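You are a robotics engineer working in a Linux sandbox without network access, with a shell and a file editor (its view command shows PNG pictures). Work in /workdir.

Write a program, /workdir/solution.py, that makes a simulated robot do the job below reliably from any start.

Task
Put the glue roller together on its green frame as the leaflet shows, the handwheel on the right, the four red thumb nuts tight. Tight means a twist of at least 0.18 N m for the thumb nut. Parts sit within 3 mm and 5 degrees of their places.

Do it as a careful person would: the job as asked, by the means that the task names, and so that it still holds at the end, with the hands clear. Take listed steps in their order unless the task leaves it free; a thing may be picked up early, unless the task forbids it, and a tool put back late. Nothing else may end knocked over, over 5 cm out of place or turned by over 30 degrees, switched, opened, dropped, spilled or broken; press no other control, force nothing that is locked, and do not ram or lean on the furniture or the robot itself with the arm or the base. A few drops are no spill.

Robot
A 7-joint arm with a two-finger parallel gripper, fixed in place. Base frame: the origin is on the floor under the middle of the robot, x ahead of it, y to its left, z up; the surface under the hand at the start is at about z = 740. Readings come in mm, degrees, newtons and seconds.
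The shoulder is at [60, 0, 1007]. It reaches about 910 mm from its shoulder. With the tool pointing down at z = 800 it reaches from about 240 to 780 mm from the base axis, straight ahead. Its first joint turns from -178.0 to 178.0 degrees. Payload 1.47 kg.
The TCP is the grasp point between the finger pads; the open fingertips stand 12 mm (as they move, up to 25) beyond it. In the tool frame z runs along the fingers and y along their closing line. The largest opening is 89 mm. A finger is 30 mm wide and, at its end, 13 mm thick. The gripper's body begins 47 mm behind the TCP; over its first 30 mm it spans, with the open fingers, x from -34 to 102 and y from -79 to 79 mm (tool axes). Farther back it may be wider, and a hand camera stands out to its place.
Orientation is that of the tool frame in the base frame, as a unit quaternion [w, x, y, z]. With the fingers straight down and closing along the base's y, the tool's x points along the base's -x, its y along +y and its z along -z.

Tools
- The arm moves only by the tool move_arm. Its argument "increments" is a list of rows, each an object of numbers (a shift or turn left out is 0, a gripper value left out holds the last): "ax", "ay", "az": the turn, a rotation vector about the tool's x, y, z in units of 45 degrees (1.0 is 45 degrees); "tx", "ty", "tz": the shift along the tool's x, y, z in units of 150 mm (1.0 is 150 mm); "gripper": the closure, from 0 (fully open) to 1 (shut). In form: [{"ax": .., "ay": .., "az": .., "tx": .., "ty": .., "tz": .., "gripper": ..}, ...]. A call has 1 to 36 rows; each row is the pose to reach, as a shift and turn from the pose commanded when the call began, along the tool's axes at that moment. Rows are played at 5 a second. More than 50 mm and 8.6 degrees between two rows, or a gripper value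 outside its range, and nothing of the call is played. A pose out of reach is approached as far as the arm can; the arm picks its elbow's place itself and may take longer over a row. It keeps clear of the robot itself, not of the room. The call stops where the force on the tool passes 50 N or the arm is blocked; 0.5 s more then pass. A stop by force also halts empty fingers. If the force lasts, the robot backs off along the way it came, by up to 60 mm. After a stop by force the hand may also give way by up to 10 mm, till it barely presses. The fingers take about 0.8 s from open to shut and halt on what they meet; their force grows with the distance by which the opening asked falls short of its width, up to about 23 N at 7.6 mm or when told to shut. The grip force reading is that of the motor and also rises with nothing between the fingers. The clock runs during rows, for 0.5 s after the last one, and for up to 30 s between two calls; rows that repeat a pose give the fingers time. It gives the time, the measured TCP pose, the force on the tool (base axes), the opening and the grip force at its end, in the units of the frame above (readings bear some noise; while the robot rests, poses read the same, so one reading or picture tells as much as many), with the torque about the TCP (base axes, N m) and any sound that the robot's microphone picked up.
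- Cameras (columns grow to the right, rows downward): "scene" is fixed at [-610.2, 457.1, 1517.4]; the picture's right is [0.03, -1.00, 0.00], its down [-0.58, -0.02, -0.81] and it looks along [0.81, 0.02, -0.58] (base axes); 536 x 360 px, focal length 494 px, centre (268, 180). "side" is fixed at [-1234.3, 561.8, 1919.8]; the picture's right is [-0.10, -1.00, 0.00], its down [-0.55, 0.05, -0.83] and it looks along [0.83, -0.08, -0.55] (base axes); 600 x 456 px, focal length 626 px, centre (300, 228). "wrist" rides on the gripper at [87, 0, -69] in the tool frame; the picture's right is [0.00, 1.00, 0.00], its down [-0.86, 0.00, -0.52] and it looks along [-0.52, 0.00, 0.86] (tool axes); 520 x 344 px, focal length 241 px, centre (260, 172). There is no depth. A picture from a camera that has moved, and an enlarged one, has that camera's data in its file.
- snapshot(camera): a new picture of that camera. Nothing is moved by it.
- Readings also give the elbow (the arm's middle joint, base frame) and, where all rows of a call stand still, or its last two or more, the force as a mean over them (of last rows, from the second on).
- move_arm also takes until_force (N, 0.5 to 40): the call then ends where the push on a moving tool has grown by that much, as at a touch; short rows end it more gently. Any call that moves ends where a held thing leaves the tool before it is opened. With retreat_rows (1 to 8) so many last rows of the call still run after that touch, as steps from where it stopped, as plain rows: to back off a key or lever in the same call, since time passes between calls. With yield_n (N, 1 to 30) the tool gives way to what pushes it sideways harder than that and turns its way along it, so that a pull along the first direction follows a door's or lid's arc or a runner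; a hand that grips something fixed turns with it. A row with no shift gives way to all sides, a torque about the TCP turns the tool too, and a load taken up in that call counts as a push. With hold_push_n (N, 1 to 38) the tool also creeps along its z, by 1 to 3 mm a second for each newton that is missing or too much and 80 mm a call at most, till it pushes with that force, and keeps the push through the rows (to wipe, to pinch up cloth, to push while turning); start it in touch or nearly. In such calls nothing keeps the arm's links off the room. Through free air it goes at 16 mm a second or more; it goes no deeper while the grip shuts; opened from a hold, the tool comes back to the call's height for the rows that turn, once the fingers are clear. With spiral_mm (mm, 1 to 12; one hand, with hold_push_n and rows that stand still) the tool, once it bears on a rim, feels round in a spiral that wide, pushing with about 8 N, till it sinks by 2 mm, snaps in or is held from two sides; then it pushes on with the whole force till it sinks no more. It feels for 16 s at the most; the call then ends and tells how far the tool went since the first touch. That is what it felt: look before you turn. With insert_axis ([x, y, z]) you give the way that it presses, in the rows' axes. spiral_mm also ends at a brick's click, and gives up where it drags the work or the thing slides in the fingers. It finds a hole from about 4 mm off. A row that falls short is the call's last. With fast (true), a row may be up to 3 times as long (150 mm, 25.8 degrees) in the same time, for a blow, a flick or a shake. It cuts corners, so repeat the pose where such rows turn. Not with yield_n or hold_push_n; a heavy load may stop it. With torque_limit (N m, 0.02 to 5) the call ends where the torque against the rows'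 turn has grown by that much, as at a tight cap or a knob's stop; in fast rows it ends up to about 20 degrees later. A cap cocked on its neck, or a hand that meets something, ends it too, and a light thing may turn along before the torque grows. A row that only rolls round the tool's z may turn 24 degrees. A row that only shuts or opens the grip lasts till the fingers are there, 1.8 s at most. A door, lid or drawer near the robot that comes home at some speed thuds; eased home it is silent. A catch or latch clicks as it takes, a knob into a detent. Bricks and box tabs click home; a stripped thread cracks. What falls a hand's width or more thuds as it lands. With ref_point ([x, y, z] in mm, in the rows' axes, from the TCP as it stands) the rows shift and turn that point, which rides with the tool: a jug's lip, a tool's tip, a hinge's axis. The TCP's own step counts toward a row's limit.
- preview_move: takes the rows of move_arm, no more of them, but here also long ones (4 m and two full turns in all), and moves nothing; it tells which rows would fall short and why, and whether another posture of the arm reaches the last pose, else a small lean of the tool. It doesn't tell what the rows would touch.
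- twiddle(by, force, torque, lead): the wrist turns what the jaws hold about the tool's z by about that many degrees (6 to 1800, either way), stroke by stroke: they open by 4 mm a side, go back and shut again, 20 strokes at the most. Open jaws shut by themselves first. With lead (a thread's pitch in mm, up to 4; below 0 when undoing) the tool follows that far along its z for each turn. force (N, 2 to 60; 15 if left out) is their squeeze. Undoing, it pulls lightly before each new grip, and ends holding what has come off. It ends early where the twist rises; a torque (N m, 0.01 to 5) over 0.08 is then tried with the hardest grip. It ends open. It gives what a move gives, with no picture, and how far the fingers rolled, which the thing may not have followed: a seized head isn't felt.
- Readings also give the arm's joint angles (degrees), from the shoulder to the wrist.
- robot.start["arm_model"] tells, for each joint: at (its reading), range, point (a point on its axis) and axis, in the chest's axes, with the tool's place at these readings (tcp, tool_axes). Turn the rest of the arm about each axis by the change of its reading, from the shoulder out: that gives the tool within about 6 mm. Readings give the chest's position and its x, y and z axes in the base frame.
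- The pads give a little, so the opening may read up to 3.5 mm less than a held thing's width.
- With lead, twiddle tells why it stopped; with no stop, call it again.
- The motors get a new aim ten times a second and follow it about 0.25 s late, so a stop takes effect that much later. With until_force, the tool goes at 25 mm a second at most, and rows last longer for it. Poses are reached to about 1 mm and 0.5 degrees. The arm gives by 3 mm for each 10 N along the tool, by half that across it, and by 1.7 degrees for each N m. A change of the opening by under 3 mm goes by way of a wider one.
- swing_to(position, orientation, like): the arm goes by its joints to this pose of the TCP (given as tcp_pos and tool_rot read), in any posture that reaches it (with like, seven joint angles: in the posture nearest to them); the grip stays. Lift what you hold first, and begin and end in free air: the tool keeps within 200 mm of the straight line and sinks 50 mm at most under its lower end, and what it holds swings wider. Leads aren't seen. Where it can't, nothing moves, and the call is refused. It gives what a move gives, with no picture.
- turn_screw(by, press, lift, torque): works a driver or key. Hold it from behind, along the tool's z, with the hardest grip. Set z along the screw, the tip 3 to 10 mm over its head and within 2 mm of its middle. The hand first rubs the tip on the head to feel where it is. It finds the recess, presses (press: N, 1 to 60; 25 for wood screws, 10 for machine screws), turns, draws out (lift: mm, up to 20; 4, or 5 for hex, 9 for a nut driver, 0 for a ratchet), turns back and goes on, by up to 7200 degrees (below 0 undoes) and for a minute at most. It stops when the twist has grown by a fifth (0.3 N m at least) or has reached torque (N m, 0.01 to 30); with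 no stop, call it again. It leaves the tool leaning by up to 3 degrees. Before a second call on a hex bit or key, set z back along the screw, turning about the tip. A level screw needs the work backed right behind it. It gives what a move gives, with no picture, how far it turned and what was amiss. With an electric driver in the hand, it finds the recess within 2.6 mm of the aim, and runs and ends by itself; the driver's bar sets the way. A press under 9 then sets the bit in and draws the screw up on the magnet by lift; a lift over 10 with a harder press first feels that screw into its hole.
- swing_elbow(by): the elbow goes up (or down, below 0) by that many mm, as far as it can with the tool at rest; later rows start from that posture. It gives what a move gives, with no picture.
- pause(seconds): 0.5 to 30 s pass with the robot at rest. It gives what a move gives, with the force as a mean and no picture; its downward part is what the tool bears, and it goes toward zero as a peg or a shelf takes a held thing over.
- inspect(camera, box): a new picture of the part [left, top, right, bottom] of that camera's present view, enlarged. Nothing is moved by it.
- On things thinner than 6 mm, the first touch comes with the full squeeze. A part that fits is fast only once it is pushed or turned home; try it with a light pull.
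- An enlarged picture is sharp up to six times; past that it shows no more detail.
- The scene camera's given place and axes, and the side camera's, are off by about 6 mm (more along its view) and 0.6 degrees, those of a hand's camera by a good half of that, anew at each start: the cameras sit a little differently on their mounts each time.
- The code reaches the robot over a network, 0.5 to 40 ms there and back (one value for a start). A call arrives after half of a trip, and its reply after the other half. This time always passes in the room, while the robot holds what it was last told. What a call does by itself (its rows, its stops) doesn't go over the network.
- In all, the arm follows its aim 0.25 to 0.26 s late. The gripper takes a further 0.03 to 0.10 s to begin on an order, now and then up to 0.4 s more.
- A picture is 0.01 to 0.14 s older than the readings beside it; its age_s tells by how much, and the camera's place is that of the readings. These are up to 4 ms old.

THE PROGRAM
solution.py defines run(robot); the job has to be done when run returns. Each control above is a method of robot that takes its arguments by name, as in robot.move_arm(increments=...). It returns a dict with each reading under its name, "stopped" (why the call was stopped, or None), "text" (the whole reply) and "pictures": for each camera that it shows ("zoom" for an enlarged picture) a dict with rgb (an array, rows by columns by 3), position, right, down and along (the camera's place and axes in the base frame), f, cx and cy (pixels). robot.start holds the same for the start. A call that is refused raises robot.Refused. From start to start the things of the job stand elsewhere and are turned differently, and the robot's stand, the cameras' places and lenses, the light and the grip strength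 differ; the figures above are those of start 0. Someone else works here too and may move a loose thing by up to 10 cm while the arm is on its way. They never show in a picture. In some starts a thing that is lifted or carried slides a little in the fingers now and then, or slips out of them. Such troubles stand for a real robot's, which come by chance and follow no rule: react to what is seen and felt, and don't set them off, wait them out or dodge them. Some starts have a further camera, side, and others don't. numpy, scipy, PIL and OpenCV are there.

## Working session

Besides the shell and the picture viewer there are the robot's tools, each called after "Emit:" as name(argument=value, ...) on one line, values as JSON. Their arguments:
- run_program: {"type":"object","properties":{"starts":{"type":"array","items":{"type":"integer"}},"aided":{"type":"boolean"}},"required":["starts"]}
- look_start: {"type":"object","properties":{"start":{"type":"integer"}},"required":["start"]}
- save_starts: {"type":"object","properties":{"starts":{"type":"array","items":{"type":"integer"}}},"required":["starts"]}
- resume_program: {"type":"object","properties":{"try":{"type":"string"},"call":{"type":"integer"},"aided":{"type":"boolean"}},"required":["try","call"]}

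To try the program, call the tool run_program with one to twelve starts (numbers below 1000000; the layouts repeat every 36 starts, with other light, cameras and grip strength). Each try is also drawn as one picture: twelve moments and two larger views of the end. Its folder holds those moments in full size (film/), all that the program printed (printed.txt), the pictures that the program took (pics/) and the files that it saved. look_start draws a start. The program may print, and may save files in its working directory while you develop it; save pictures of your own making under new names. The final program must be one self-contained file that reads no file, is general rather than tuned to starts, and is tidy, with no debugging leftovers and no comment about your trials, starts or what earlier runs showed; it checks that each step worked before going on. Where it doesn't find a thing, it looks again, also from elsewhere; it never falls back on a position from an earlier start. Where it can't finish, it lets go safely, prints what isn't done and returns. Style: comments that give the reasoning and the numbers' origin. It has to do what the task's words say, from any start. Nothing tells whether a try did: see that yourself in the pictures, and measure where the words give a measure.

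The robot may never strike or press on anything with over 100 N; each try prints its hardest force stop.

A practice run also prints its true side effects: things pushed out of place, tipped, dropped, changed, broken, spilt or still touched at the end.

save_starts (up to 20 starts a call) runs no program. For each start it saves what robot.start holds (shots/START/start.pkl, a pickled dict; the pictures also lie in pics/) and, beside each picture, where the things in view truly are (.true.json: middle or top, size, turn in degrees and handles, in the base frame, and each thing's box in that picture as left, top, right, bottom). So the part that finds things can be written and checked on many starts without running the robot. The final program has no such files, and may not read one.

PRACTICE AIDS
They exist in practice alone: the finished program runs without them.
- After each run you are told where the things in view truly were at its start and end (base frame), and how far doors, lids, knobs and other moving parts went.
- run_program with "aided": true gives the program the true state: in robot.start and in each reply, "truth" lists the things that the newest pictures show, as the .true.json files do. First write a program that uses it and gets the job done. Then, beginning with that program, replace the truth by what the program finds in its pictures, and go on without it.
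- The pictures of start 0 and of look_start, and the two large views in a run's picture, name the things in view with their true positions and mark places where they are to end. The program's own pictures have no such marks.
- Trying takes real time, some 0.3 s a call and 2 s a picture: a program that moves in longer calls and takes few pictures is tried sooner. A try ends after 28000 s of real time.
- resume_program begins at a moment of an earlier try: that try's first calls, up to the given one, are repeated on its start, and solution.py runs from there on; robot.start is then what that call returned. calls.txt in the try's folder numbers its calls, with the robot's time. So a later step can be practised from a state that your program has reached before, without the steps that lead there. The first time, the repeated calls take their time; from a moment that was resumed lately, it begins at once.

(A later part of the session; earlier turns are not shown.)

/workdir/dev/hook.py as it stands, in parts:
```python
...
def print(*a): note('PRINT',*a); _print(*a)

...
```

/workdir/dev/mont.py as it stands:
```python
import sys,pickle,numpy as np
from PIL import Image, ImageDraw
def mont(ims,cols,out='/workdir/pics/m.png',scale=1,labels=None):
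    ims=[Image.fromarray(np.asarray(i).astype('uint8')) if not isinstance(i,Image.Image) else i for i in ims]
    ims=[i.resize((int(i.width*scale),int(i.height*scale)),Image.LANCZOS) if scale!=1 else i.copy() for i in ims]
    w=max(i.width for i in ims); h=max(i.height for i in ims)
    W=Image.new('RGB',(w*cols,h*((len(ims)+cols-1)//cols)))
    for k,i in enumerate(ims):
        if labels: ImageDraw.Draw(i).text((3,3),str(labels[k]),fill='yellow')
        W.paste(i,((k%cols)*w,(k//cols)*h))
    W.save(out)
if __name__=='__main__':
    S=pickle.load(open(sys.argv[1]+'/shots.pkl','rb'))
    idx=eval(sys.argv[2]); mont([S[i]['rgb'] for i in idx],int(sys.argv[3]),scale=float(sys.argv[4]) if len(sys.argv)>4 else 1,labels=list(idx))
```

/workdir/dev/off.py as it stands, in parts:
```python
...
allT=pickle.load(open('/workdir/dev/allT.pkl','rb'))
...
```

```bash
cd /workdir && ls runs | tail -20; for s in 16 52 88 124; do echo == $s; dev/L 039_start$s 230 | grep -E 'ELBOW|TROUBLE|elbow|walls|STOP' | head -40; done
```

```text
036_start145
036_start147
036_start156
037_start190
037_start191
037_start192
037_start193
037_start194
037_start195
037_start196
037_start197
037_start198
037_start199
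037_start200
037_start201
038_start196
039_start124
039_start16
039_start52
039_start88
== 16
walls [(([0., 1., 0.]), 986), (([-0., -1., -0.]), 218), (([ 1., -0., 0.]), 700)]
ELBOW 100 [ -43. -118. 1258.] tcp [354. 29. 870.] z [ 0.21 -0.12 -0.97] [ 40. -40. -33. 166. -43. 46. 71.] [ 0.3 49.82 61.96 36.23] 
ELBOW 52 [ 74. -166. 1253.] tcp [401. 13. 878.] z [ 0. -0.22 -0.98] [ 78. -37. -64. 146. -50. 68. -44.] [ 0.46 -71.58 -11.14 55.34] 
ELBOW 34 [ 16. -185. 1235.] tcp [377. 86. 869.] z [ 0.18 0.18 -0.97] [ 63. -45. -58. 161. -46. 42. -2.] [ 0.34 -43.79 26.85 33.34] 
ELBOW 154 [ 70. -64. 1295.] tcp [414. 111. 880.] z [-0.06 0.22 -0.97] [ 61. -17. -49. 145. 1. 47. 87.] [ 0.49 76.22 -33.9 55.38] 
ELBOW 154 [ 70. -64. 1295.] tcp [414. 111. 880.] z [-0.06 0.22 -0.97] [ 61. -17. -49. 145. 1. 47. 87.] [ 0.49 76.23 -33.83 55.4 ] 
ELBOW 130 [ 82. -89. 1290.] tcp [394. 131. 856.] z [ 0.42 -0.26 -0.87] [ 80. -23. -47. 156. -67. 49. -65.] [ 0.38 -78.79 -22.59 36.75] 
ELBOW 69 [ 63. -149. 1264.] tcp [394. 135. 968.] z [ 0.42 -0.26 -0.87] [ 80. -38. -36. 148. -55. 70. -77.] [ 0.44 -95.42 67.82 57.69] 
ELBOW 104 [ 27. -114. 1282.] tcp [394. 135. 968.] z [ 0.42 -0.26 -0.87] [ 64. -33. -24. 149. -48. 62. -82.] [ 0.44 -95.34 67.29 57.8 ] 
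ELBOW 98 [ 24. -120. 1277.] tcp [394. 131. 969.] z [ 0.42 -0.26 -0.87] [ 63. -34. -24. 149. -48. 63. -83.] [ 0.44 -96.12 70.87 57.62] 
ELBOW 131 [ 1. -87. 1286.] tcp [449. 41. 967.] z [ 0.19 0.12 -0.97] [ 40. -28. -34. 143. -13. 50. -19.] [ 0.5 -35.46 36.4 55.91] 
ELBOW 115 [ -72. -104. 1256.] tcp [318. 157. 965.] z [ 0.24 -0. -0.97] [ 37. -44. -0. 157. -10. 56. 42.] [ 0.4 41.13 130.87 59.78] 
ELBOW 112 [ -76. -106. 1253.] tcp [317. 156. 968.] z [ 0.25 0. -0.97] [ 37. -45. -0. 158. -11. 56. 42.] [ 0.39 40.72 135.7 59.98] 
ELBOW 156 [ -36. -63. 1280.] tcp [318. 154. 860.] z [ 0.25 0. -0.97] [ 34. -33. 1. 170. -14. 33. 45.] [ 0.3 44.99 46.3 31.93] 
ELBOW 156 [ -36. -63. 1280.] tcp [316. 156. 861.] z [ 0.25 0. -0.97] [ 34. -33. 1. 169. -14. 33. 46.] [ 0.3 45.56 47.48 32.36] 
ELBOW 156 [ -36. -63. 1280.] tcp [316. 156. 861.] z [ 0.25 0. -0.97] [ 34. -33. 1. 169. -14. 33. 46.] [ 0.3 45.59 47.51 32.37] 
ELBOW 111 [ -16. -107. 1276.] tcp [344. 124. 865.] z [ 0.18 0.17 -0.97] [ 44. -35. -28. 168. -18. 32. -12.] [ 0.31 -30.92 43.32 30.47] 
ELBOW 111 [ -16. -107. 1276.] tcp [344. 124. 865.] z [ 0.18 0.17 -0.97] [ 44. -35. -28. 168. -18. 32. -12.] [ 0.31 -30.92 43.32 30.47] 
ELBOW 156 [ -11. -63. 1288.] tcp [369. 110. 860.] z [ 0.21 0.12 -0.97] [ 32. -28. -17. 166. -10. 27. -5.] [ 0.32 -15.39 20.4 27.76] 
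ELBOW 154 [ -10. -64. 1289.] tcp [368. 109. 860.] z [ 0.21 0.12 -0.97] [ 32. -28. -17. 166. -10. 27. -5.] [ 0.32 -15.4 20.88 27.8 ] 
ELBOW 134 [-102. -84. 1240.] tcp [335. 93. 934.] z [ 0.21 0.12 -0.97] [ 25. -48. -8. 165. -5. 49. -9.] [ 0.33 -15.04 137.04 50.37] 
ELBOW 134 [-102. -84. 1240.] tcp [335. 93. 933.] z [ 0.21 0.12 -0.97] [ 25. -48. -8. 165. -5. 49. -9.] [ 0.33 -14.95 136.59 50.44] 
ELBOW 134 [-104. -84. 1243.] tcp [305. 158. 941.] z [ 0.17 0.17 -0.97] [ 28. -48. 3. 164. 7. 51. -19.] [ 0.34 -15.95 139.65 52.33] 
ELBOW 134 [-104. -84. 1243.] tcp [305. 158. 941.] z [ 0.17 0.17 -0.97] [ 28. -48. 3. 164. 7. 51. -19.] [ 0.34 -15.95 139.65 52.33] 
ELBOW 147 [ -30. -72. 1281.] tcp [351. 122. 866.] z [ 0.21 0.12 -0.97] [ 33. -32. -14. 168. -10. 30. -2.] [ 0.31 -11. 40.46 29.27] 
ELBOW 147 [ -29. -72. 1281.] tcp [351. 124. 870.] z [ 0.21 0.12 -0.97] [ 33. -33. -13. 168. -10. 30. -2.] [ 0.31 -10.64 44.6 30.32] 
ELBOW 147 [ -28. -71. 1279.] tcp [351. 124. 870.] z [ 0.21 0.12 -0.97] [ 33. -33. -13. 168. -10. 30. -1.] [ 0.31 -9.75 44.8 30.16] 
ELBOW 163 [ -31. -56. 1286.] tcp [348. 139. 872.] z [ 0.21 0.12 -0.97] [ 30. -32. -5. 168. -3. 30. -3.] [ 0.31 -6.51 44.03 30.19] 
ELBOW 165 [ -27. -53. 1286.] tcp [350. 140. 870.] z [ 0.21 0.12 -0.97] [ 30. -30. -5. 167. -3. 29. -3.] [ 0.32 -6.59 38.05 29.49] 
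ELBOW 165 [ -27. -53. 1286.] tcp [350. 140. 870.] z [ 0.21 0.12 -0.97] [ 30. -30. -5. 167. -3. 29. -3.] [ 0.32 -6.59 37.89 29.69] 
ELBOW 151 [ -30. -67. 1283.] tcp [319. 124. 859.] z [ 0.21 -0.13 -0.97] [ 35. -32. -3. 167. -23. 40. 79.] [ 0.31 77.01 47.28 40.03] 
ELBOW 148 [ -29. -71. 1282.] tcp [322. 124. 864.] z [ 0.21 -0.12 -0.97] [ 36. -32. -4. 167. -22. 41. 78.] [ 0.32 75.43 50.1 41.22] 
ELBOW 148 [ -29. -71. 1282.] tcp [322. 124. 864.] z [ 0.21 -0.12 -0.97] [ 36. -32. -4. 167. -22. 41. 78.] [ 0.32 75.43 50.1 41.22] 
ELBOW 126 [ 55. -92. 1293.] tcp [361. 107. 875.] z [ 0.03 -0.2 -0.98] [ 66. -24. -40. 151. -32. 57. -49.] [ 0.43 -64.58 2.5 56.1 ] 
ELBOW 125 [ 56. -93. 1289.] tcp [363. 106. 874.] z [ 0.05 -0.21 -0.98] [ 67. -24. -40. 151. -33. 57. -54.] [ 0.43 -69.35 2.87 54.99] 
ELBOW 127 [ 58. -91. 1290.] tcp [363. 107. 874.] z [ 0.06 -0.22 -0.97] [ 67. -24. -39. 151. -34. 57. -54.] [ 0.43 -68.52 2.5 55.16] 
ELBOW 140 [ 52. -78. 1293.] tcp [371. 107. 853.] z [ 0. -0. -1.] [ 59. -21. -41. 154. -20. 44. -16.] [ 0.42 -31.63 -14.73 46.38] 
ELBOW 68 [ -12. -150. 1253.] tcp [348. 94. 861.] z [ 0.12 0.21 -0.97] [ 52. -40. -46. 166. -29. 38. -27.] [ 0.32 -59.63 39.35 35.75] 
ELBOW 68 [ -12. -150. 1253.] tcp [348. 94. 861.] z [ 0.12 0.21 -0.97] [ 52. -40. -46. 166. -29. 38. -27.] [ 0.32 -59.63 39.35 35.75] 
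ELBOW 104 [ -25. -114. 1267.] tcp [357. 82. 864.] z [ 0.18 0.18 -0.97] [ 41. -37. -36. 168. -22. 34. -18.] [ 0.31 -43.05 43.03 32.28] 
== 52
walls [(([0., 1., 0.]), 983), (([-0., -1., -0.]), 217), (([ 1., -0., 0.]), 700)]
ELBOW 145 [ -56. -73. 1271.] tcp [347. 157. 955.] z [ 0.25 0. -0.97] [ 32. -38. 1. 156. -9. 50. 38.] [ 0.41 37.87 99.91 54.6 ] 
ELBOW 156 [ -37. -62. 1282.] tcp [351. 101. 863.] z [ 0.17 0.18 -0.97] [ 27. -33. -13. 169. 0. 31. -30.] [ 0.31 -38.15 41.83 31.01] 
ELBOW 156 [ -37. -62. 1282.] tcp [351. 101. 863.] z [ 0.17 0.18 -0.97] [ 27. -33. -13. 169. 0. 31. -30.] [ 0.31 -38.19 41.76 31.01] 
ELBOW 164 [-103. -54. 1250.] tcp [340. 110. 932.] z [ 0.21 0.12 -0.97] [ 19. -45. 1. 164. 4. 47. -13.] [ 0.34 -11.54 123.77 48.69] 
ELBOW 164 [-103. -54. 1250.] tcp [340. 110. 932.] z [ 0.21 0.12 -0.97] [ 19. -45. 1. 164. 4. 47. -13.] [ 0.34 -11.55 123.73 48.7 ] 
ELBOW 166 [ -24. -51. 1287.] tcp [363. 126. 870.] z [ 0.24 0.06 -0.97] [ 29. -29. -6. 166. -10. 29. 16.] [ 0.33 11.43 33.08 29.7 ] 
ELBOW 166 [ -24. -51. 1287.] tcp [363. 126. 870.] z [ 0.24 0.06 -0.97] [ 29. -29. -6. 166. -10. 29. 16.] [ 0.33 11.43 33.08 29.7 ] 
ELBOW 161 [ 14. -57. 1294.] tcp [370. 132. 863.] z [ 0.24 -0.06 -0.97] [ 41. -24. -16. 161. -28. 34. 63.] [ 0.36 54.42 8.21 34.13] 
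ELBOW 164 [ 18. -54. 1296.] tcp [371. 132. 863.] z [ 0.24 -0.06 -0.97] [ 41. -24. -16. 161. -28. 34. 63.] [ 0.36 54.42 8. 34.14] 
ELBOW 107 [ -35. -110. 1267.] tcp [343. 107. 870.] z [ 0.18 0.18 -0.97] [ 40. -38. -28. 169. -18. 34. -16.] [ 0.3 -35.69 57.25 32.79] 
ELBOW 107 [ -35. -110. 1267.] tcp [343. 107. 870.] z [ 0.18 0.18 -0.97] [ 40. -38. -28. 169. -18. 34. -16.] [ 0.3 -35.7 57.14 32.79] 
ELBOW 101 [ -4. -116. 1273.] tcp [311. 150. 870.] z [ 0.24 -0.06 -0.97] [ 53. -36. -18. 166. -32. 44. 75.] [ 0.31 63.84 60.4 39.88] 
ELBOW 107 [ -7. -111. 1272.] tcp [311. 150. 870.] z [ 0.24 -0.06 -0.97] [ 53. -36. -18. 166. -32. 44. 75.] [ 0.31 63.84 60.4 39.88] 
ELBOW 136 [ 30. -82. 1292.] tcp [362. 131. 881.] z [-0.05 0.21 -0.98] [ 50. -25. -34. 154. -1. 46. 94.] [ 0.43 81.56 9.6 52.73] 
ELBOW 136 [ 30. -82. 1292.] tcp [362. 131. 881.] z [-0.05 0.21 -0.98] [ 50. -25. -34. 154. -1. 46. 94.] [ 0.43 81.56 9.6 52.73] 
ELBOW 74 [ 42. -144. 1267.] tcp [324. 154. 867.] z [ 0.24 -0.06 -0.97] [ 71. -37. -37. 163. -46. 48. 85.] [ 0.33 63.33 42.52 38. ] 
ELBOW 74 [ 42. -144. 1267.] tcp [324. 154. 867.] z [ 0.24 -0.06 -0.97] [ 71. -37. -37. 163. -46. 48. 85.] [ 0.33 63.33 42.52 38. ] 
ELBOW 99 [ 44. -119. 1278.] tcp [372. 135. 876.] z [-0. 0.22 -0.98] [ 64. -29. -49. 155. -14. 42. 119.] [ 0.42 96.15 3.87 47.42] 
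ELBOW 99 [ 44. -119. 1278.] tcp [372. 135. 876.] z [-0. 0.22 -0.98] [ 64. -29. -49. 155. -14. 42. 119.] [ 0.42 96.14 3.78 47.42] 
ELBOW 104 [ 213. -114. 1233.] tcp [394. 142. 856.] z [-0.5 -0. -0.87] [ 129. -37. -103. 121. -22. 80. 41.] [ 0.65 14.43 -131.68 85.42] 
ELBOW 61 [ 94. -157. 1259.] tcp [347. 168. 872.] z [ 0.24 -0.06 -0.97] [ 87. -38. -52. 157. -54. 54. 90.] [ 0.37 62.67 20.2 38.44] 
ELBOW 61 [ 94. -157. 1259.] tcp [347. 168. 872.] z [ 0.24 -0.06 -0.97] [ 87. -38. -52. 157. -54. 54. 90.] [ 0.37 62.66 20.11 38.44] 
ELBOW 68 [ 85. -150. 1264.] tcp [394. 145. 880.] z [ 0. 0.22 -0.98] [ 81. -34. -64. 149. -26. 45. 129.] [ 0.45 97.32 -14.57 48.28] 
ELBOW 68 [ 85. -150. 1264.] tcp [394. 145. 880.] z [ 0. 0.22 -0.98] [ 81. -34. -64. 149. -26. 45. 129.] [ 0.45 97.32 -14.57 48.28] 
STOP stopped in row 6: the arm was blocked gap 39.9 [401.8 140.1 869.5]
ELBOW 49 [ 113. -169. 1247.] tcp [402. 140. 870.] z [-0.12 0.33 -0.94] [ 90. -38. -77. 144. -22. 49. 102.] [ 0.49 67.41 -47.26 56.13] stopped in row 6: the arm was blocked; the commanded pose is now the measur
STOP stopped in row 5: the arm was blocked gap 39.9 [408.4 140.9 861.4]
ELBOW 43 [ 150. -174. 1230.] tcp [408. 141. 861.] z [-0.27 0.36 -0.89] [102. -40. -89. 137. -18. 56. 83.] [ 0.55 49.59 -85.88 66.67] stopped in row 5: the arm was blocked; the commanded pose is now the measur
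ELBOW 38 [ 166. -180. 1221.] tcp [408. 140. 857.] z [-0.34 0.37 -0.87] [106. -43. -93. 133. -18. 61. 76.] [ 0.58 42.73 -103.4 71.56] 
STOP stopped in row 17: the arm was blocked (forearm on something outside) gap 39.9 [310.3 148.9 863.5]
ELBOW 31 [ 69. -186. 1240.] tcp [310. 149. 864.] z [ 0.26 -0.08 -0.96] [ 81. -45. -45. 165. -56. 57. 95.] [ 0.31 69.64 53.28 38.11] stopped in row 17: the arm was blocked (forearm on something outside); the 
TROUBLE row 17: the arm was blocked (forearm on something outside); the comm
STOP stopped in row 16: the arm was blocked (forearm on something outside) gap 39.9 [311.4 148.2 901.2]
ELBOW 28 [ 54. -190. 1235.] tcp [311. 148. 901.] z [ 0.26 -0.1 -0.96] [ 79. -48. -38. 161. -48. 63. 91.] [ 0.34 67.03 90.59 49.05] stopped in row 16: the arm was blocked (forearm on something outside); the 
ELBOW 55 [ 80. -162. 1255.] tcp [386. 115. 862.] z [ 0.24 -0.06 -0.97] [ 80. -38. -59. 156. -58. 50. 81.] [ 0.37 49.86 0.87 33.03] 
ELBOW 55 [ 80. -162. 1255.] tcp [386. 115. 862.] z [ 0.24 -0.06 -0.97] [ 80. -38. -59. 156. -58. 50. 81.] [ 0.37 49.89 0.92 33.04] 
ELBOW 77 [ 89. -140. 1269.] tcp [433. 91. 873.] z [ 0. 0.22 -0.98] [ 81. -30. -72. 144. -23. 45. 116.] [ 0.49 87.08 -42.52 50.39] 
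ELBOW 77 [ 89. -140. 1269.] tcp [433. 91. 873.] z [ 0. 0.22 -0.98] [ 81. -30. -72. 144. -23. 45. 116.] [ 0.49 87.02 -42.54 50.4 ] 
ELBOW 85 [ 123. -133. 1265.] tcp [426. 106. 853.] z [ 0. -0. -1.] [ 95. -30. -78. 143. -39. 51. 83.] [ 0.49 53.73 -57.38 47.91] 
== 88
walls [(([-0., 1., 0.]), 995), (([ 0., -1., -0.]), 217), (([1., 0., 0.]), 701)]
ELBOW 145 [ 13. -73. 1293.] tcp [368. 121. 861.] z [ 0.23 -0.06 -0.97] [ 44. -26. -21. 162. -32. 35. 64.] [ 0.35 52.38 13.71 33.8 ] 
ELBOW 163 [ 90. -55. 1298.] tcp [413. 118. 874.] z [ 0.05 -0.21 -0.98] [ 80. -15. -54. 142. -31. 54. -58.] [ 0.5 -71.21 -42.73 55.76] 
ELBOW 163 [ 90. -55. 1298.] tcp [413. 118. 874.] z [ 0.05 -0.21 -0.98] [ 80. -15. -54. 142. -31. 54. -58.] [ 0.5 -71.21 -42.73 55.76] 
ELBOW 78 [ 17. -140. 1266.] tcp [352. 138. 863.] z [ 0.18 0.18 -0.97] [ 59. -36. -43. 165. -33. 33. 0.] [ 0.32 -29.53 28.28 29.41] 
ELBOW 78 [ 17. -140. 1266.] tcp [352. 138. 863.] z [ 0.18 0.18 -0.97] [ 59. -36. -43. 165. -33. 33. 0.] [ 0.32 -29.53 28.28 29.41] 
ELBOW 68 [ -24. -150. 1251.] tcp [339. 90. 863.] z [ 0.12 0.21 -0.97] [ 48. -43. -44. 168. -28. 39. -28.] [ 0.31 -59.7 52.55 36.84] 
ELBOW 68 [ -24. -150. 1251.] tcp [340. 90. 863.] z [ 0.12 0.21 -0.97] [ 48. -43. -44. 168. -28. 39. -28.] [ 0.31 -59.73 52.47 36.85] 
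ELBOW 153 [ 26. -65. 1296.] tcp [371. 172. 869.] z [ 0.21 0.12 -0.97] [ 48. -24. -22. 161. -17. 28. 11.] [ 0.36 -1.82 4.97 29.18] 
ELBOW 153 [ 26. -65. 1296.] tcp [371. 172. 869.] z [ 0.21 0.12 -0.97] [ 48. -24. -22. 161. -17. 28. 11.] [ 0.36 -1.83 4.89 29.18] 
ELBOW 109 [ -74. -109. 1251.] tcp [350. -82. 965.] z [ 0. 0. -1.] [ 29. -44. -37. 146. -26. 72. 38.] [ 0.47 13.9 88.84 72.15] 
ELBOW 100 [ -8. -118. 1273.] tcp [349. 8. 953.] z [-0.11 -0.19 -0.98] [ 48. -35. -33. 144. -27. 78. -30.] [ 0.49 -47.92 65.15 78.3 ] 
ELBOW 145 [ -46. -73. 1272.] tcp [348. 62. 864.] z [ 0.12 0.21 -0.97] [ 26. -35. -23. 168. -3. 37. -52.] [ 0.32 -66.56 49.47 38.63] 
ELBOW 163 [ -54. -55. 1276.] tcp [327. 63. 869.] z [ 0. 0.25 -0.97] [ 19. -34. -17. 165. 7. 47. -89.] [ 0.34 -97.81 57.84 50.02] 
ELBOW 163 [ -54. -55. 1276.] tcp [327. 63. 869.] z [ 0. 0.25 -0.97] [ 19. -34. -17. 165. 7. 47. -89.] [ 0.34 -97.82 57.74 50. ] 
ELBOW 140 [ -31. -78. 1278.] tcp [358. 91. 866.] z [ 0.17 0.17 -0.97] [ 32. -33. -22. 168. -7. 32. -27.] [ 0.32 -40.83 42.27 32.79] 
ELBOW 140 [ -31. -78. 1278.] tcp [358. 91. 867.] z [ 0.17 0.17 -0.97] [ 32. -33. -22. 168. -7. 32. -27.] [ 0.32 -40.83 42.29 32.82] 
ELBOW 143 [ 3. -76. 1289.] tcp [336. 164. 864.] z [ 0.24 0. -0.97] [ 46. -28. -14. 165. -26. 34. 53.] [ 0.33 44.44 28.8 32.71] 
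ELBOW 143 [ 3. -76. 1289.] tcp [336. 164. 864.] z [ 0.24 0. -0.97] [ 46. -28. -14. 165. -26. 34. 53.] [ 0.33 44.44 28.8 32.71] 
ELBOW 79 [ -30. -139. 1254.] tcp [363. 64. 868.] z [ 0.18 0.17 -0.97] [ 45. -41. -45. 166. -31. 38. -16.] [ 0.32 -47.58 45.27 34.57] 
ELBOW 78 [ -28. -140. 1253.] tcp [363. 64. 868.] z [ 0.18 0.17 -0.97] [ 45. -41. -45. 166. -31. 38. -16.] [ 0.32 -47.58 45.27 34.57] 
ELBOW 101 [ 29. -117. 1280.] tcp [343. 146. 870.] z [ 0.24 -0.07 -0.97] [ 62. -32. -32. 162. -41. 44. 78.] [ 0.35 59.62 34.25 38.02] 
ELBOW 101 [ 29. -117. 1280.] tcp [343. 146. 870.] z [ 0.24 -0.07 -0.97] [ 62. -32. -32. 162. -41. 44. 78.] [ 0.35 59.62 34.25 38.02] 
ELBOW 131 [ 58. -88. 1292.] tcp [394. 123. 881.] z [-0.06 0.21 -0.98] [ 63. -22. -48. 148. -5. 47. 95.] [ 0.47 78.98 -16.99 54.05] 
ELBOW 131 [ 58. -88. 1292.] tcp [394. 123. 881.] z [-0.06 0.21 -0.98] [ 63. -22. -48. 148. -5. 47. 95.] [ 0.47 78.98 -16.99 54.05] 
ELBOW 136 [ 155. -82. 1276.] tcp [407. 120. 857.] z [-0.4 0.3 -0.87] [ 116. -20. -106. 130. 3. 65. 47.] [ 0.6 34. -111.3 76.97] 
ELBOW 38 [ 39. -180. 1245.] tcp [340. 84. 869.] z [ 0.18 -0.17 -0.97] [ 70. -43. -46. 161. -52. 61. 108.] [ 0.34 82.29 49.73 44.42] 
ELBOW 38 [ 39. -180. 1245.] tcp [340. 84. 869.] z [ 0.17 -0.17 -0.97] [ 70. -43. -46. 161. -52. 61. 108.] [ 0.34 82.45 49.58 44.44] 
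STOP stopped in row 5: the arm was blocked (forearm on something outside) gap 88.9 [339.6 79.7 864.4]
ELBOW 29 [ 27. -189. 1239.] tcp [340. 80. 864.] z [ 0.16 -0.11 -0.98] [ 68. -46. -49. 163. -52. 58. 87.] [ 0.32 57.51 50.5 41.12] stopped in row 5: the arm was blocked (forearm on something outside); the c
TROUBLE row 5: the arm was blocked (forearm on something outside); the comma
ELBOW 17 [ 17. -201. 1223.] tcp [340. 79. 905.] z [ 0.16 -0.11 -0.98] [ 68. -50. -43. 159. -47. 67. 84.] [ 0.36 55.69 89.77 52.24] 
ELBOW 80 [ 77. -138. 1272.] tcp [345. 170. 871.] z [ 0.24 -0.06 -0.97] [ 82. -34. -47. 158. -50. 50. 88.] [ 0.37 63.66 20.16 38.85] 
ELBOW 85 [ 196. -133. 1237.] tcp [395. 168. 879.] z [-0. -0.22 -0.98] [119. -40. -78. 134. -50. 76. -20.] [ 0.54 -51.38 -54.29 62.76] 
ELBOW 144 [ 157. -74. 1278.] tcp [ 311. 325. 1069.] z [ 0. -0. -1.] [123. -28. -56. 113. -23. 84. 20.] [ 0.7 -0.33 2.5 89.64] 
ELBOW 69 [ -19. -149. 1251.] tcp [338. 101. 864.] z [ 0.13 0.21 -0.97] [ 49. -42. -42. 168. -26. 38. -27.] [ 0.31 -57.17 51.86 35.69] 
ELBOW 69 [ -19. -149. 1251.] tcp [338. 101. 864.] z [ 0.13 0.21 -0.97] [ 49. -42. -42. 168. -26. 38. -27.] [ 0.31 -57.19 51.91 35.73] 
== 124
walls [(([0., 1., 0.]), 991), (([-0., -1., -0.]), 217), (([ 1., -0., 0.]), 700)]
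ELBOW 80 [ -84. -138. 1229.] tcp [307. 98. 934.] z [ 0.24 -0.07 -0.97] [ 40. -53. -11. 165. -22. 59. 58.] [ 0.33 48.65 155.43 57.36] 
ELBOW 156 [ 13. -62. 1294.] tcp [355. 78. 873.] z [-0.11 0.19 -0.98] [ 35. -23. -28. 154. 2. 51. 69.] [ 0.42 59.35 9.4 57.52] 
ELBOW 156 [ 13. -62. 1294.] tcp [355. 78. 873.] z [-0.11 0.19 -0.98] [ 35. -23. -28. 154. 2. 51. 69.] [ 0.42 59.21 9.36 57.53] 
ELBOW 105 [ 30. -112. 1282.] tcp [352. 85. 853.] z [-0. -0.01 -1. ] [ 58. -29. -44. 158. -28. 48. -50.] [ 0.38 -70.17 7.44 46.57] 
ELBOW 103 [ 31. -114. 1275.] tcp [352. 84. 852.] z [ 0. -0. -1.] [ 59. -30. -45. 158. -29. 48. -57.] [ 0.38 -78.44 7.46 45.81] 
ELBOW 42 [ -72. -176. 1209.] tcp [329. 23. 871.] z [ 0.07 0.24 -0.97] [ 42. -53. -52. 166. -33. 53. -53.] [ 0.32 -91.45 69.95 48.39] 
ELBOW 41 [ -70. -177. 1212.] tcp [330. 23. 871.] z [ 0.07 0.24 -0.97] [ 42. -52. -52. 166. -33. 53. -53.] [ 0.32 -91.34 69.29 48.33] 
ELBOW 162 [ 36. -56. 1298.] tcp [352. 68. 880.] z [-0.22 0.05 -0.98] [ 40. -20. -30. 148. -4. 61. 30.] [ 0.47 21.86 -3.97 67.01] 
ELBOW 162 [ 36. -56. 1298.] tcp [352. 68. 880.] z [-0.22 0.05 -0.98] [ 40. -20. -30. 148. -4. 61. 30.] [ 0.47 21.86 -3.97 67.01] 
ELBOW 131 [ 12. -87. 1289.] tcp [353. 77. 862.] z [ 0. -0. -1.] [ 46. -28. -32. 158. -20. 47. -8.] [ 0.38 -23.74 18.37 48.07] 
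ELBOW 98 [ -24. -119. 1268.] tcp [351. 78. 962.] z [ 0. -0. -1.] [ 46. -38. -26. 148. -17. 68. -8.] [ 0.47 -23.46 88.42 71.39] 
ELBOW 119 [ -31. -99. 1273.] tcp [351. 78. 962.] z [ 0. -0. -1.] [ 40. -36. -21. 148. -14. 67. -11.] [ 0.47 -23.38 88.03 71.54] 
ELBOW 121 [ -27. -96. 1271.] tcp [352. 78. 964.] z [ 0. -0. -1.] [ 40. -36. -22. 147. -14. 68. -12.] [ 0.47 -23.91 87.21 71.9 ] 
ELBOW 146 [ -42. -72. 1277.] tcp [353. 78. 965.] z [ 0. -0. -1.] [ 30. -34. -13. 147. -8. 66. -17.] [ 0.47 -23.93 87.3 71.98] 
ELBOW 165 [ -42. -53. 1279.] tcp [304. 124. 862.] z [ 0.17 -0.17 -0.97] [ 31. -33. 6. 166. -15. 45. 91.] [ 0.33 93.55 54.03 46.98] 
ELBOW 165 [ -42. -53. 1279.] tcp [304. 124. 862.] z [ 0.17 -0.17 -0.97] [ 31. -33. 6. 166. -15. 45. 91.] [ 0.33 93.54 53.94 46.98] 
ELBOW 125 [ 36. -93. 1290.] tcp [334. 95. 873.] z [-0.02 -0.2 -0.98] [ 58. -27. -32. 154. -27. 59. -38.] [ 0.41 -51.3 19.95 58.63] 
ELBOW 124 [ 38. -94. 1286.] tcp [336. 93. 872.] z [-0. -0.22 -0.98] [ 60. -27. -33. 154. -30. 60. -42.] [ 0.41 -55.92 19.14 58.37] 
ELBOW 124 [ 38. -94. 1286.] tcp [336. 93. 872.] z [-0. -0.22 -0.98] [ 60. -27. -33. 154. -30. 60. -42.] [ 0.41 -55.98 19.02 58.41] 
ELBOW 154 [ 8. -64. 1294.] tcp [334. 91. 853.] z [-0.09 0.15 -0.98] [ 35. -25. -24. 160. -0. 47. 72.] [ 0.38 62.69 12.71 50.86] 
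ELBOW 81 [ -74. -137. 1230.] tcp [334. 106. 939.] z [ 0.21 0.12 -0.97] [ 40. -50. -20. 164. -18. 52. 4.] [ 0.34 -11.85 136.33 51.01] 
ELBOW 83 [ -72. -135. 1238.] tcp [338. 106. 937.] z [ 0.21 0.13 -0.97] [ 40. -49. -21. 163. -18. 51. 4.] [ 0.35 -12.77 130.42 50.72] 
ELBOW 83 [ -72. -135. 1238.] tcp [338. 106. 937.] z [ 0.21 0.13 -0.97] [ 40. -49. -21. 163. -18. 51. 4.] [ 0.35 -12.79 130.46 50.73] 
ELBOW 166 [ 34. -51. 1297.] tcp [363. 125. 968.] z [-0.06 -0.24 -0.97] [ 49. -21. -17. 135. -16. 76. -38.] [ 0.56 -44.47 24.25 82.19] 
ELBOW 23 [ -10. -194. 1220.] tcp [354. 127. 968.] z [ 0.34 0.02 -0.94] [ 64. -53. -30. 158. -42. 60. -124.] [ 0.37 -149.3 134.32 50.64] 
ELBOW 93 [ -67. -125. 1245.] tcp [354. 127. 968.] z [ 0.34 0.02 -0.94] [ 41. -46. -12. 160. -24. 50. -139.] [ 0.37 -149.31 134.11 50.58] 
ELBOW 94 [-131. -124. 1199.] tcp [352. 127. 969.] z [ 0.64 0.03 -0.77] [ 33. -60. -3. 174. -37. 35. -127.] [ 0.28 -141.33 168.76 28.55] 
ELBOW 151 [-114. -66. 1238.] tcp [352. 128. 905.] z [ 0.64 0.03 -0.77] [ 22. -49. 3. 180. -47. 16. -117.] [ 0.3 -130.72 89.55 15.03] 
ELBOW 125 [ -96. -93. 1242.] tcp [353. 129. 904.] z [ 0.64 0.03 -0.76] [ 29. -48. -7. 178. -62. 20. -107.] [ 0.3 -128.93 86.37 14.88] 
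ELBOW 64 [-108. -153. 1200.] tcp [352. 129. 968.] z [ 0.64 0.03 -0.76] [ 40. -60. -10. 173. -47. 39. -120.] [ 0.28 -140.36 166.97 28.24] 
ELBOW 65 [ -43. -153. 1239.] tcp [353. 128. 968.] z [ 0.34 0.02 -0.94] [ 50. -48. -20. 159. -31. 54. -133.] [ 0.37 -149.49 135.24 50.65] 
ELBOW 91 [ -67. -127. 1246.] tcp [352. 128. 968.] z [ 0.34 0.02 -0.94] [ 42. -47. -12. 160. -24. 51. -138.] [ 0.37 -149.51 135.4 50.6 ] 
ELBOW 93 [-105. -125. 1218.] tcp [312. 100. 931.] z [ 0.17 0.17 -0.97] [ 33. -54. -16. 167. -9. 53. -19.] [ 0.32 -31.49 153.88 53.55] 
ELBOW 93 [-105. -125. 1218.] tcp [312. 100. 931.] z [ 0.17 0.17 -0.97] [ 33. -54. -16. 167. -9. 53. -19.] [ 0.32 -31.38 154.27 53.43] 
ELBOW 166 [ -38. -52. 1283.] tcp [358. 107. 870.] z [ 0.21 0.12 -0.97] [ 25. -32. -8. 168. -2. 30. -10.] [ 0.31 -14.69 44.06 30.2 ] 
ELBOW 160 [ -41. -58. 1284.] tcp [356. 110. 871.] z [ 0.21 0.12 -0.97] [ 25. -33. -7. 168. -2. 30. -10.] [ 0.31 -14.4 46.55 30.51] 
ELBOW 160 [ -40. -57. 1282.] tcp [356. 110. 871.] z [ 0.21 0.12 -0.97] [ 25. -33. -7. 168. -2. 30. -10.] [ 0.31 -14.4 46.55 30.51] 
ELBOW 161 [ -44. -56. 1281.] tcp [380. 144. 969.] z [ 0.44 -0.23 -0.87] [ 32. -34. 6. 153. -31. 51. -98.] [ 0.43 -97.95 80.8 57.05] 
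ELBOW 69 [ 94. -149. 1262.] tcp [ 358. 239. 1020.] z [ 0.23 0.08 -0.97] [-90. 39. 141. 137. -35. 66. 48.] [ 0.53 23.68 70.85 64.49] 
```

```bash
cd /workdir && grep -n "walls\|raise_elbow\|clears(\|travel(\|arm\.go(\|untwist" src/*.py; sed -n '/def survey/,/def find(/p' src/65_survey.py | head -150
```

```text
src/20_models.py:44:    walls = [s for a in SIDES for s in (box(67.7, (26.9 * a, 28.7 * a), (2, 28)),
src/20_models.py:46:    return Shape([box(67.7, 28.7, (0, 2))] + walls, step=2.5, rounded=True)
src/40_arm.py:83:    def clears(self, T, space):
src/40_arm.py:90:        return (all(offset - crown @ normal > FOREARM_ROOM for normal, offset in space.walls)
src/40_arm.py:176:    def raise_elbow(self):
src/40_arm.py:182:    def untwist(self):
src/40_arm.py:186:        self.raise_elbow()
src/50_world.py:48:    """Obstacles: points on things, the bench top, and walls (normal, offset)."""
src/50_world.py:51:    def __init__(self, points, level, walls):
src/50_world.py:52:        self.points, self.level, self.walls = np.asfortranarray(points), level, walls
src/50_world.py:55:        return Space(self.points[norm(self.points[:, :2] - spot[:2], axis=1) < radius], self.level, self.walls)
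src/50_world.py:66:        if any((corners @ normal).max() > offset - 2 * margin for normal, offset in self.walls):
src/50_world.py:86:        self.walls = []
src/50_world.py:123:        return Space(np.vstack(points + [self.clutter]), self.level, self.walls)
src/50_world.py:202:    """Upright, untwisted and well bent suits the wrist best; past 62 degrees of lean it would meet the bench."""
src/50_world.py:252:            self.rooms[grip] = room if room[0] and self.arm.clears(T, self.space) else (None, np.inf)
src/50_world.py:270:                if short <= self.fall and cost < least and self.arm.clears(raised(T, short), self.space):
src/50_world.py:355:                and space.free(boxes, raised(T, 2), 2) and arm.clears(T, space))
src/60_hand.py:58:    def travel(self, goal):
src/60_hand.py:64:            return arm.turns_freely(T) and space.free(self.boxes(), T, margin) and arm.clears(T, space)
src/60_hand.py:74:                arm.go(T)
src/60_hand.py:76:                    arm.raise_elbow()
src/60_hand.py:89:            self.travel(T)
src/60_hand.py:146:                     if space.free(hand_boxes(0, OPENING / 2), T, 15) and self.arm.clears(T, space)]
src/60_hand.py:148:                self.travel(max(found, key=merit))
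src/65_survey.py:226:        arm.go(raised(arm.aim, max(0, BENCH_LEVEL + 360 - arm.aim[2, 3])))
src/65_survey.py:227:        arm.untwist()
src/65_survey.py:235:                arm.go(station)
src/65_survey.py:247:                arm.go(inward)
src/65_survey.py:264:        world.walls = [(sign * F[:3, axis], sign * (F[:3, axis] @ F[:3, 3] + world.top[axis, end]) + 22)
src/65_survey.py:280:                self.travel(station)
src/65_survey.py:314:                    self.travel(min(options, key=lambda T: abs(wrap(heading_and_lean(T)[0] - toward - side))))
src/70_skills.py:22:        self.travel(raised(T, LIFT_OFF))
src/70_skills.py:40:        self.carry(arm.go(raised(T, LIFT_OFF), stride=10))
src/70_skills.py:48:        self.travel(raised(T, 50))
src/70_skills.py:134:        self.carry(self.arm.go(raised(goal, height + 6) @ inv(self.hold), stride=8))
src/70_skills.py:168:        self.carry(self.travel(raised(goal, step.hover) @ askew @ inv(self.hold)))
src/70_skills.py:176:            self.carry(arm.go(raised(goal, step.hover) @ askew @ inv(self.hold), stride=5))
src/70_skills.py:206:        self.carry(self.travel(raised(T, LIFT_OFF)))
src/70_skills.py:213:        self.carry(arm.go(raised(T, 40), stride=10))
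src/70_skills.py:275:        self.travel(raised(T, 40))
src/70_skills.py:288:            arm.go(tool_pose(spot, heading_and_lean(arm.at)[0]), stride=3)
src/80_job.py:132:                    self.arm.go(T, stride=15)
    def survey(self):
        self.mount, self.balance = np.eye(4), None
        self.find_frame()
        views = self.scan()
        self.map_leaflet()
        if self.calibrate() < .55:
            raise Trouble("the green frame does not match its pictures")
        remount(views, self.mount)
        self.world.bench[:] = False
        self.map_bench(views)
        self.map_leaflet()
        search(self.world, views)
        add_rests(self.world, views)

    def overhead(self, spot, heading):
        """The pose that has the camera over the spot and looking down, shifted
        in or out as far as the arm needs to be at ease; None if that takes too much."""
        T = tool_pose((0, 0, 0), heading, (0, 28, 0))
        T[:3, 3] = spot + SCAN_HEIGHT * UP - (T @ CAMERA)[:3, 3]
        inward = (self.arm.shoulder - spot) * [1, 1, 0]
        for d in sorted(range(-200, 260, 20), key=abs):
            shifted = pose(inward / norm(inward) * d) @ T
            stretch, _, behind, _ = self.arm.posture(shifted)
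            if self.arm.reaches(shifted) and stretch < .96 and behind < ELBOW_ROOM - 40:
                return shifted
        return None

    def find_frame(self):
        arm = self.arm
        arm.go(raised(arm.aim, max(0, BENCH_LEVEL + 360 - arm.aim[2, 3])))
        arm.untwist()
        for _ in range(3):
            cameras = [name for name in self.robot.start["pictures"] if name != "wrist"]
            spots = [green_spot(View(self.robot.snapshot(camera=name)["pictures"][name])) for name in cameras]
            for score, spot in sorted(spots, key=lambda s: -s[0]):
                station = self.overhead(spot, bearing(arm.shoulder - spot))
                if score < .03 or station is None:
                    continue
                arm.go(station)
                view = self.shoot(spot, 1)
                for _, T in guesses(FRAME, view, BENCH_LEVEL, lambda p: norm(p - spot[:2], axis=1) < 300,
                                    view.silhouettes([])):
                    match, T = refine(FRAME, T, [view], ())
                    if match > .3:
                        self.world, self.balance = World(Thing(FRAME, T)), view.balance
                        self.map_bench([view])
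                        return
            # The arm itself may hide the frame: draw it in toward its base and look again.
            inward = pose((arm.shoulder - arm.aim[:3, 3]) * [.25, .25, 0]) @ arm.aim
            if arm.reaches(inward):
                arm.go(inward)
        raise Failure("the green frame is nowhere to be seen")

    def map_bench(self, views):
        """Marks where the bench's blue shows; its extent gives the top's edges."""
        world = self.world
        for view in views:
            uv = view.project(place(world.frame.T, BENCH_GRID))
            world.bench |= ((uv > 0) & (uv < view.size - 1)).all(-1) & (colour_share(view.sample(uv), "bench") > .5)
        solid = cv2.morphologyEx(world.bench.astype(np.uint8), cv2.MORPH_OPEN, np.ones((3, 3)))
        if not solid.any():
            raise Trouble("no bench is to be seen round the frame")
        columns, rows = solid.sum(0), solid.sum(1)
        xs, ys = BENCH_GRID[0, columns > columns.max() / 4, 0], BENCH_GRID[rows > rows.max() / 4, 0, 1]
        world.top = np.array([[xs.min(), xs.max()], [ys.min(), ys.max()]])
        # The bench may stand against a wall at its back and ends, 25 mm off.
        F = world.frame.T
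        world.walls = [(sign * F[:3, axis], sign * (F[:3, axis] @ F[:3, 3] + world.top[axis, end]) + 22)
                       for axis, end, sign in ((0, 0, -1), (0, 1, 1), (1, 1, 1))]

    def scan(self, around=0, extent=np.inf):
        """Pictures of the bench from above, both ways from that x of the frame's."""
        world, views = self.world, []
        F = world.frame.T
        for way in SIDES:
            for x in itertools.count(around + SCAN_STEP * (way > 0), way * SCAN_STEP):
                (left, right), (near, far) = world.top
                if abs(x - around) > extent or not left < x + way * 20 < right:
                    break
                x = np.clip(x, left + 120, right - 120)
                station = self.overhead(place(F, (x, .65 * near + .35 * far, 0)), bearing(-F[:3, 1]))
                if station is None:
                    break
                self.travel(station)
                self.open_wide()
                pair = [self.shoot(place(F, (x, near + share * (far - near), 0)), 2.2) for share in (.24, .78)]
                self.map_bench(pair)
                views += pair
        return views

    def map_leaflet(self):
        """The leaflet is what covers a long stretch of the bench's back."""
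        xs, ys = BENCH_GRID[0, :, 0], BENCH_GRID[:, 0, 1]
        (left, right), (_, far) = self.world.top
        rows = np.flatnonzero(ys < far - 8)[::-1]
        front = median_filter(ys[rows][self.world.bench[rows].argmax(0)], 31)
        covered = binary_opening((front < far - 50) & (xs > left) & (xs < right), np.ones(40))
        self.world.leaflet = np.where(covered, front, 1e4)
        self.world.clutter = place(self.world.frame.T, np.reshape(
            [(x, y + z / LEAFLET_SLOPE, z) for x, y in zip(xs[covered], front[covered])
             for z in [*range(0, LEAFLET_HEIGHT, 6), LEAFLET_HEIGHT]], (-1, 3)))

    def calibrate(self):
        """Fits the frame, and with it the camera's true seat on the hand, to
        views from several sides. Views from near and far tell a shift of the
        camera from a turn. Returns how well the frame agrees with them."""
        frame, views = self.world.frame, []
        toward = bearing(self.arm.shoulder - frame.middle)
        whole, left, right = (0, -15, 70), (-85, 0, 144), (85, 0, 144)
        far = [(whole, 0, 85, 330), (whole, -115, 55, 330), (whole, 0, 58, 330), (whole, 115, 55, 330)]
        near = [(right, 115, 60, 190), (left, 115, 60, 190), (left, -70, 60, 190), (right, -70, 60, 190)]
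        for shots, rough in ((far, (24, 24, 20, 20, 16, 16, 12, 10)), (near, ())):
            for target, side, elevation, distance in shots:
                target = place(frame.T, target)
                options = [T for T in self.stations(target, elevation, distance, 0)
                           if self.world.space().free(self.boxes(), T, 15)]
                if options:
                    self.travel(min(options, key=lambda T: abs(wrap(heading_and_lean(T)[0] - toward - side))))
                    views.append(self.shoot(target, 1.5))
            tries = []
            # The camera may sit a centimetre off; from there the fit can catch on the wrong edges.
            for shift in 7 * np.vstack([np.zeros(3), np.eye(3), -np.eye(3)]):
                if best_of(tries)[0] < GOOD - .1:
                    remount(views, self.mount @ pose(shift))
                    T, mount = fit(FRAME.shape, frame.T, views, rough + (8, 6, 5, 4, 3, 2, 2, 1.5, 1, 1),
                                   (20, 20, 10, .05, .05, 20), mount=self.mount @ pose(shift))
                    tries.append((agreement(FRAME, T, views) or 0, (T, mount)))
            match, (frame.T, self.mount) = best_of(tries)
            note('calibrated', match, len(tries), d6(self.mount), self.world.level)
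        # The pictures tell the height to about 2 mm. Within that, the given one is the better.
        if abs(self.world.level - BENCH_LEVEL) < 3:
            frame.T, self.mount = fit(FRAME.shape, raised(frame.T, BENCH_LEVEL - self.world.level), views,
                                      (4, 3, 2, 1.5, 1, 1), (20, 20, .01, .05, .05, 20), mount=self.mount)
            note('levelled', agreement(FRAME, frame.T, views), d6(self.mount), self.world.level)
        return match

    def check_around(self, target):
        """Looks whether the loose things round one are still where they were."""
        world, view = self.world, self.shoot(target.middle, 1)
        gone = []
        for thing in world.loose(target):
            others = world.bodies(thing)
            if norm((thing.middle - target.middle)[:2]) < 200 and view.shows(thing.skin, others).mean() > .6:
                seen = fit(thing.kind.shape, thing.T, [view], (3, 2), (2, 2, .1, .1, .1, 2), others)
                if presence(thing.kind, seen, view, others) < GONE:
                    note('gone', thing.kind.name); keep(view, [thing.body], 'gone', others)
                    gone.append(thing)
        if gone:
            raise Lost(gone, f"the {gone[0].kind.name} is no longer where it was seen")
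```

```bash
cd /workdir && sed -n 266,292p src/70_skills.py; sed -n 1,45p src/80_job.py
```

```text
        return self.check_seat(step, block)

    def tighten(self, nut):
        """Screws a nut down its stud; returns the greatest twist that it was felt to bear."""
        arm = self.arm
        # The fingertips stay 8 mm over the bridge bar, and sink 3 mm in a call.
        spot = np.r_[nut.T[:2, 3], self.world.level + STEPS[-1].seat[2] + 8 + tip_depth(26)]
        T = min((tool_pose(spot, heading) for heading in range(0, 360, 15)), key=lambda T: abs(arm.posture(T).twist))
        arm.fingers(42)
        self.travel(raised(T, 40))
        if arm.move(T, stride=2.5, until_force=3):
            raise Trouble("the fingers met something on the way to a thumb nut")
        twists = []
        for _ in range(8):  # a call makes two and a half turns, and the thread has five and a half
            stopped = arm.twiddle(by=1800, lead=1, torque=TIGHTEN_TO)
            note('twiddle', stopped, arm.reply.get('fingers rolled'), arm.reply.get('strokes'), arm.at[2, 3] - spot[2], arm.reply.get('sound'))
            if stopped:
                told = re.search(r"(\d\.\d+) N m", stopped)
                twists.append(TIGHTEN_TO if "torque asked" in stopped else float(told[1]) if told else 0)
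                if twists[-1] > TIGHT + .06 or len(twists) == 4:
                    break
            arm.fingers(42)
            arm.go(tool_pose(spot, heading_and_lean(arm.at)[0]), stride=3)
        arm.fingers(42)
        self.shift(40 * UP, stride=4, until_force=6)
        return max(twists, default=0)


# ---------------------------------------------------------------- the job

class Job(Fitter):
    """Works through the leaflet, and puts right what goes wrong on the way."""

    uncovered = None  # where the feed table last lay, perhaps on a missing part

    def begin(self):
        for _ in range(3):
            try:
                self.survey()
                self.uncovered = self.world.frame.middle
                return
            except (Trouble, self.robot.Refused) as trouble:
                print(f"survey: {trouble}")
        raise Failure("the bench could not be surveyed")

    def do(self, step):
        trouble, troubles = None, 0
        for _ in range(90):
            try:
                if trouble:
                    self.recover(trouble)
                    trouble = None
                if self.advance(step):
                    return
            except (Trouble, self.robot.Refused) as new:
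                print(f"{step.kind.name}: {new}")
                trouble, troubles = new, troubles + (6 if isinstance(new, NoRoom) else 1)
                if troubles >= 18:
                    break
        raise Failure(f"the {step.kind.name} could not be fitted")

    def advance(self, step):
        """One look or move toward a step; returns whether it is done."""
        world, kind = self.world, step.kind
        self.unwind()
        parts = [t for t in world.loose() if t.kind is kind]
        if not parts:
            self.find([kind], self.uncovered)
            if not any(t.kind is kind for t in world.loose()):
                raise Failure(f"no {kind.name} is to be seen")
            return False
        for thing in parts:
```

```bash
cd /workdir && cat dev/off.py | head -30; for d in runs/03[347]_start*; do python3 - "$d" <<'E'
import sys,glob,os
d=sys.argv[1]
print(d, os.listdir(d)[:8]) if d.endswith('190') else None
E
done; python3 - <<'E'
import pickle,numpy as np
A=pickle.load(open('/tmp/allT.pkl','rb'))
print(type(A),len(A))
for i in range(36):
    t=A[i]
    w=[x for x in t if x['name']=='orange wiper bar'][0] if isinstance(t,list) else t['orange wiper bar']
    yaw=np.radians(w['yaw']); X=np.array([np.cos(yaw),np.sin(yaw)]); Y=np.array([-X[1],X[0]])
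    o=np.array(w['centre'][:2])-120*Y
    s=np.array([60,0])-o
    print(i,'shoulder in frame',round(s@X),round(s@Y))
E
```

```text
import sys,glob,pickle,time; sys.path.insert(0,'/workdir/dev')
from mont import mont
for f in sorted(glob.glob('/workdir/src/*.py')): exec(compile(open(f).read(),f,'exec'))
np.set_printoptions(suppress=True,precision=2,linewidth=170)
KINDS={k.name:k for k in [BRASS,TROUGH,STEEL,FEED,WIPER,SPACER,RUBBER,BLACK,BRIDGE,NUT]}
allT=pickle.load(open('/workdir/dev/allT.pkl','rb'))
def true_pose(t):
    k=KINDS[t['name']]; return pose(t['centre'],(0,0,t['yaw']))@pose(-k.shape.middle)
def overlay(view,items,scale=1.5,others=(),raw=False):
    im=cv2.resize(np.clip(view.rgb/view.balance,0,255).astype('uint8'),None,fx=scale,fy=scale,interpolation=cv2.INTER_CUBIC)
    for sh,T in items:
        P=place(T,sh.points[sh.edges_seen(place(inv(T),view.eye),900)]); P=P[view.shows(P,others)]
        for q in (view.project(P)+.5)*scale-.5: cv2.circle(im,(int(round(q[0]*8)),int(round(q[1]*8))),5,(255,0,255),-1,cv2.LINE_AA,3)
    return im
def mkview(p,mount=np.eye(4)): return View(p,mount,(fingers_shape(round(p['gap'])),p['at']))
WOODEN_RESTS=[CRADLE,REST_UNDER[WIPER],REST_UNDER[BRIDGE],FEED_REST]
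def true_world(truth,F):
    W=World(Thing(FRAME,F))
    for t in truth:
        if t['name'] in KINDS: W.things.append(Thing(KINDS[t['name']],true_pose(t)))
    for k,p in zip([0,0,1,2,3],[(-280,-80),(-280,5),(0,120),(360,100),(400,-45)]): W.things.append(Thing(WOODEN_RESTS[k],F@pose((*p,0))))
    W.clutter=place(F,[(x,158+z*.305,z) for x in range(-575,-140,5) for z in range(0,295,5)])
    W.walls=[(F[:3,1],F[:3,1]@F[:3,3]+295),(F[:3,0],F[:3,0]@F[:3,3]+726)]
    W.top=np.array([[-620,620],[-160,270.]]); W.leaflet[(BENCH_GRID[0,:,0]>-575)&(BENCH_GRID[0,:,0]<-140)]=158
    W.bench=W.on_top(place(F,BENCH_GRID.reshape(-1,3))).reshape(W.bench.shape); W.bench[cells(place(inv(F),W.space().points))]=False
    return W
def frame_of(truth):
    w=[t for t in truth if t['name']=='orange wiper bar'][0]
    return pose([*w['centre'][:2],740],(0,0,w['yaw']))@pose((0,-120,0))
def load_scan(d):
runs/037_start190 ['film', 'calls.txt', 'solution.py', 'printed.txt', 'pics', 'film.png']
<class 'dict'> 36
0 shoulder in frame 112 -418
1 shoulder in frame 62 -417
2 shoulder in frame 120 -550
3 shoulder in frame 213 -468
4 shoulder in frame 62 -518
5 shoulder in frame 112 -517
6 shoulder in frame 170 -400
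7 shoulder in frame 62 -518
8 shoulder in frame 170 -400
9 shoulder in frame 112 -468
10 shoulder in frame 163 -417
11 shoulder in frame 112 -568
12 shoulder in frame 213 -468
13 shoulder in frame 12 -468
14 shoulder in frame 112 -468
15 shoulder in frame 163 -518
16 shoulder in frame 420 -350
17 shoulder in frame 213 -468
18 shoulder in frame -30 -400
19 shoulder in frame -30 -550
20 shoulder in frame 163 -417
21 shoulder in frame 13 -417
22 shoulder in frame -30 -400
23 shoulder in frame 12 -468
24 shoulder in frame 112 -418
25 shoulder in frame 228 -518
26 shoulder in frame 112 -568
27 shoulder in frame 162 -468
28 shoulder in frame 162 -468
29 shoulder in frame 162 -468
30 shoulder in frame 213 -468
31 shoulder in frame 62 -567
32 shoulder in frame 12 -468
33 shoulder in frame 278 -468
34 shoulder in frame 112 -418
35 shoulder in frame 212 -518
```

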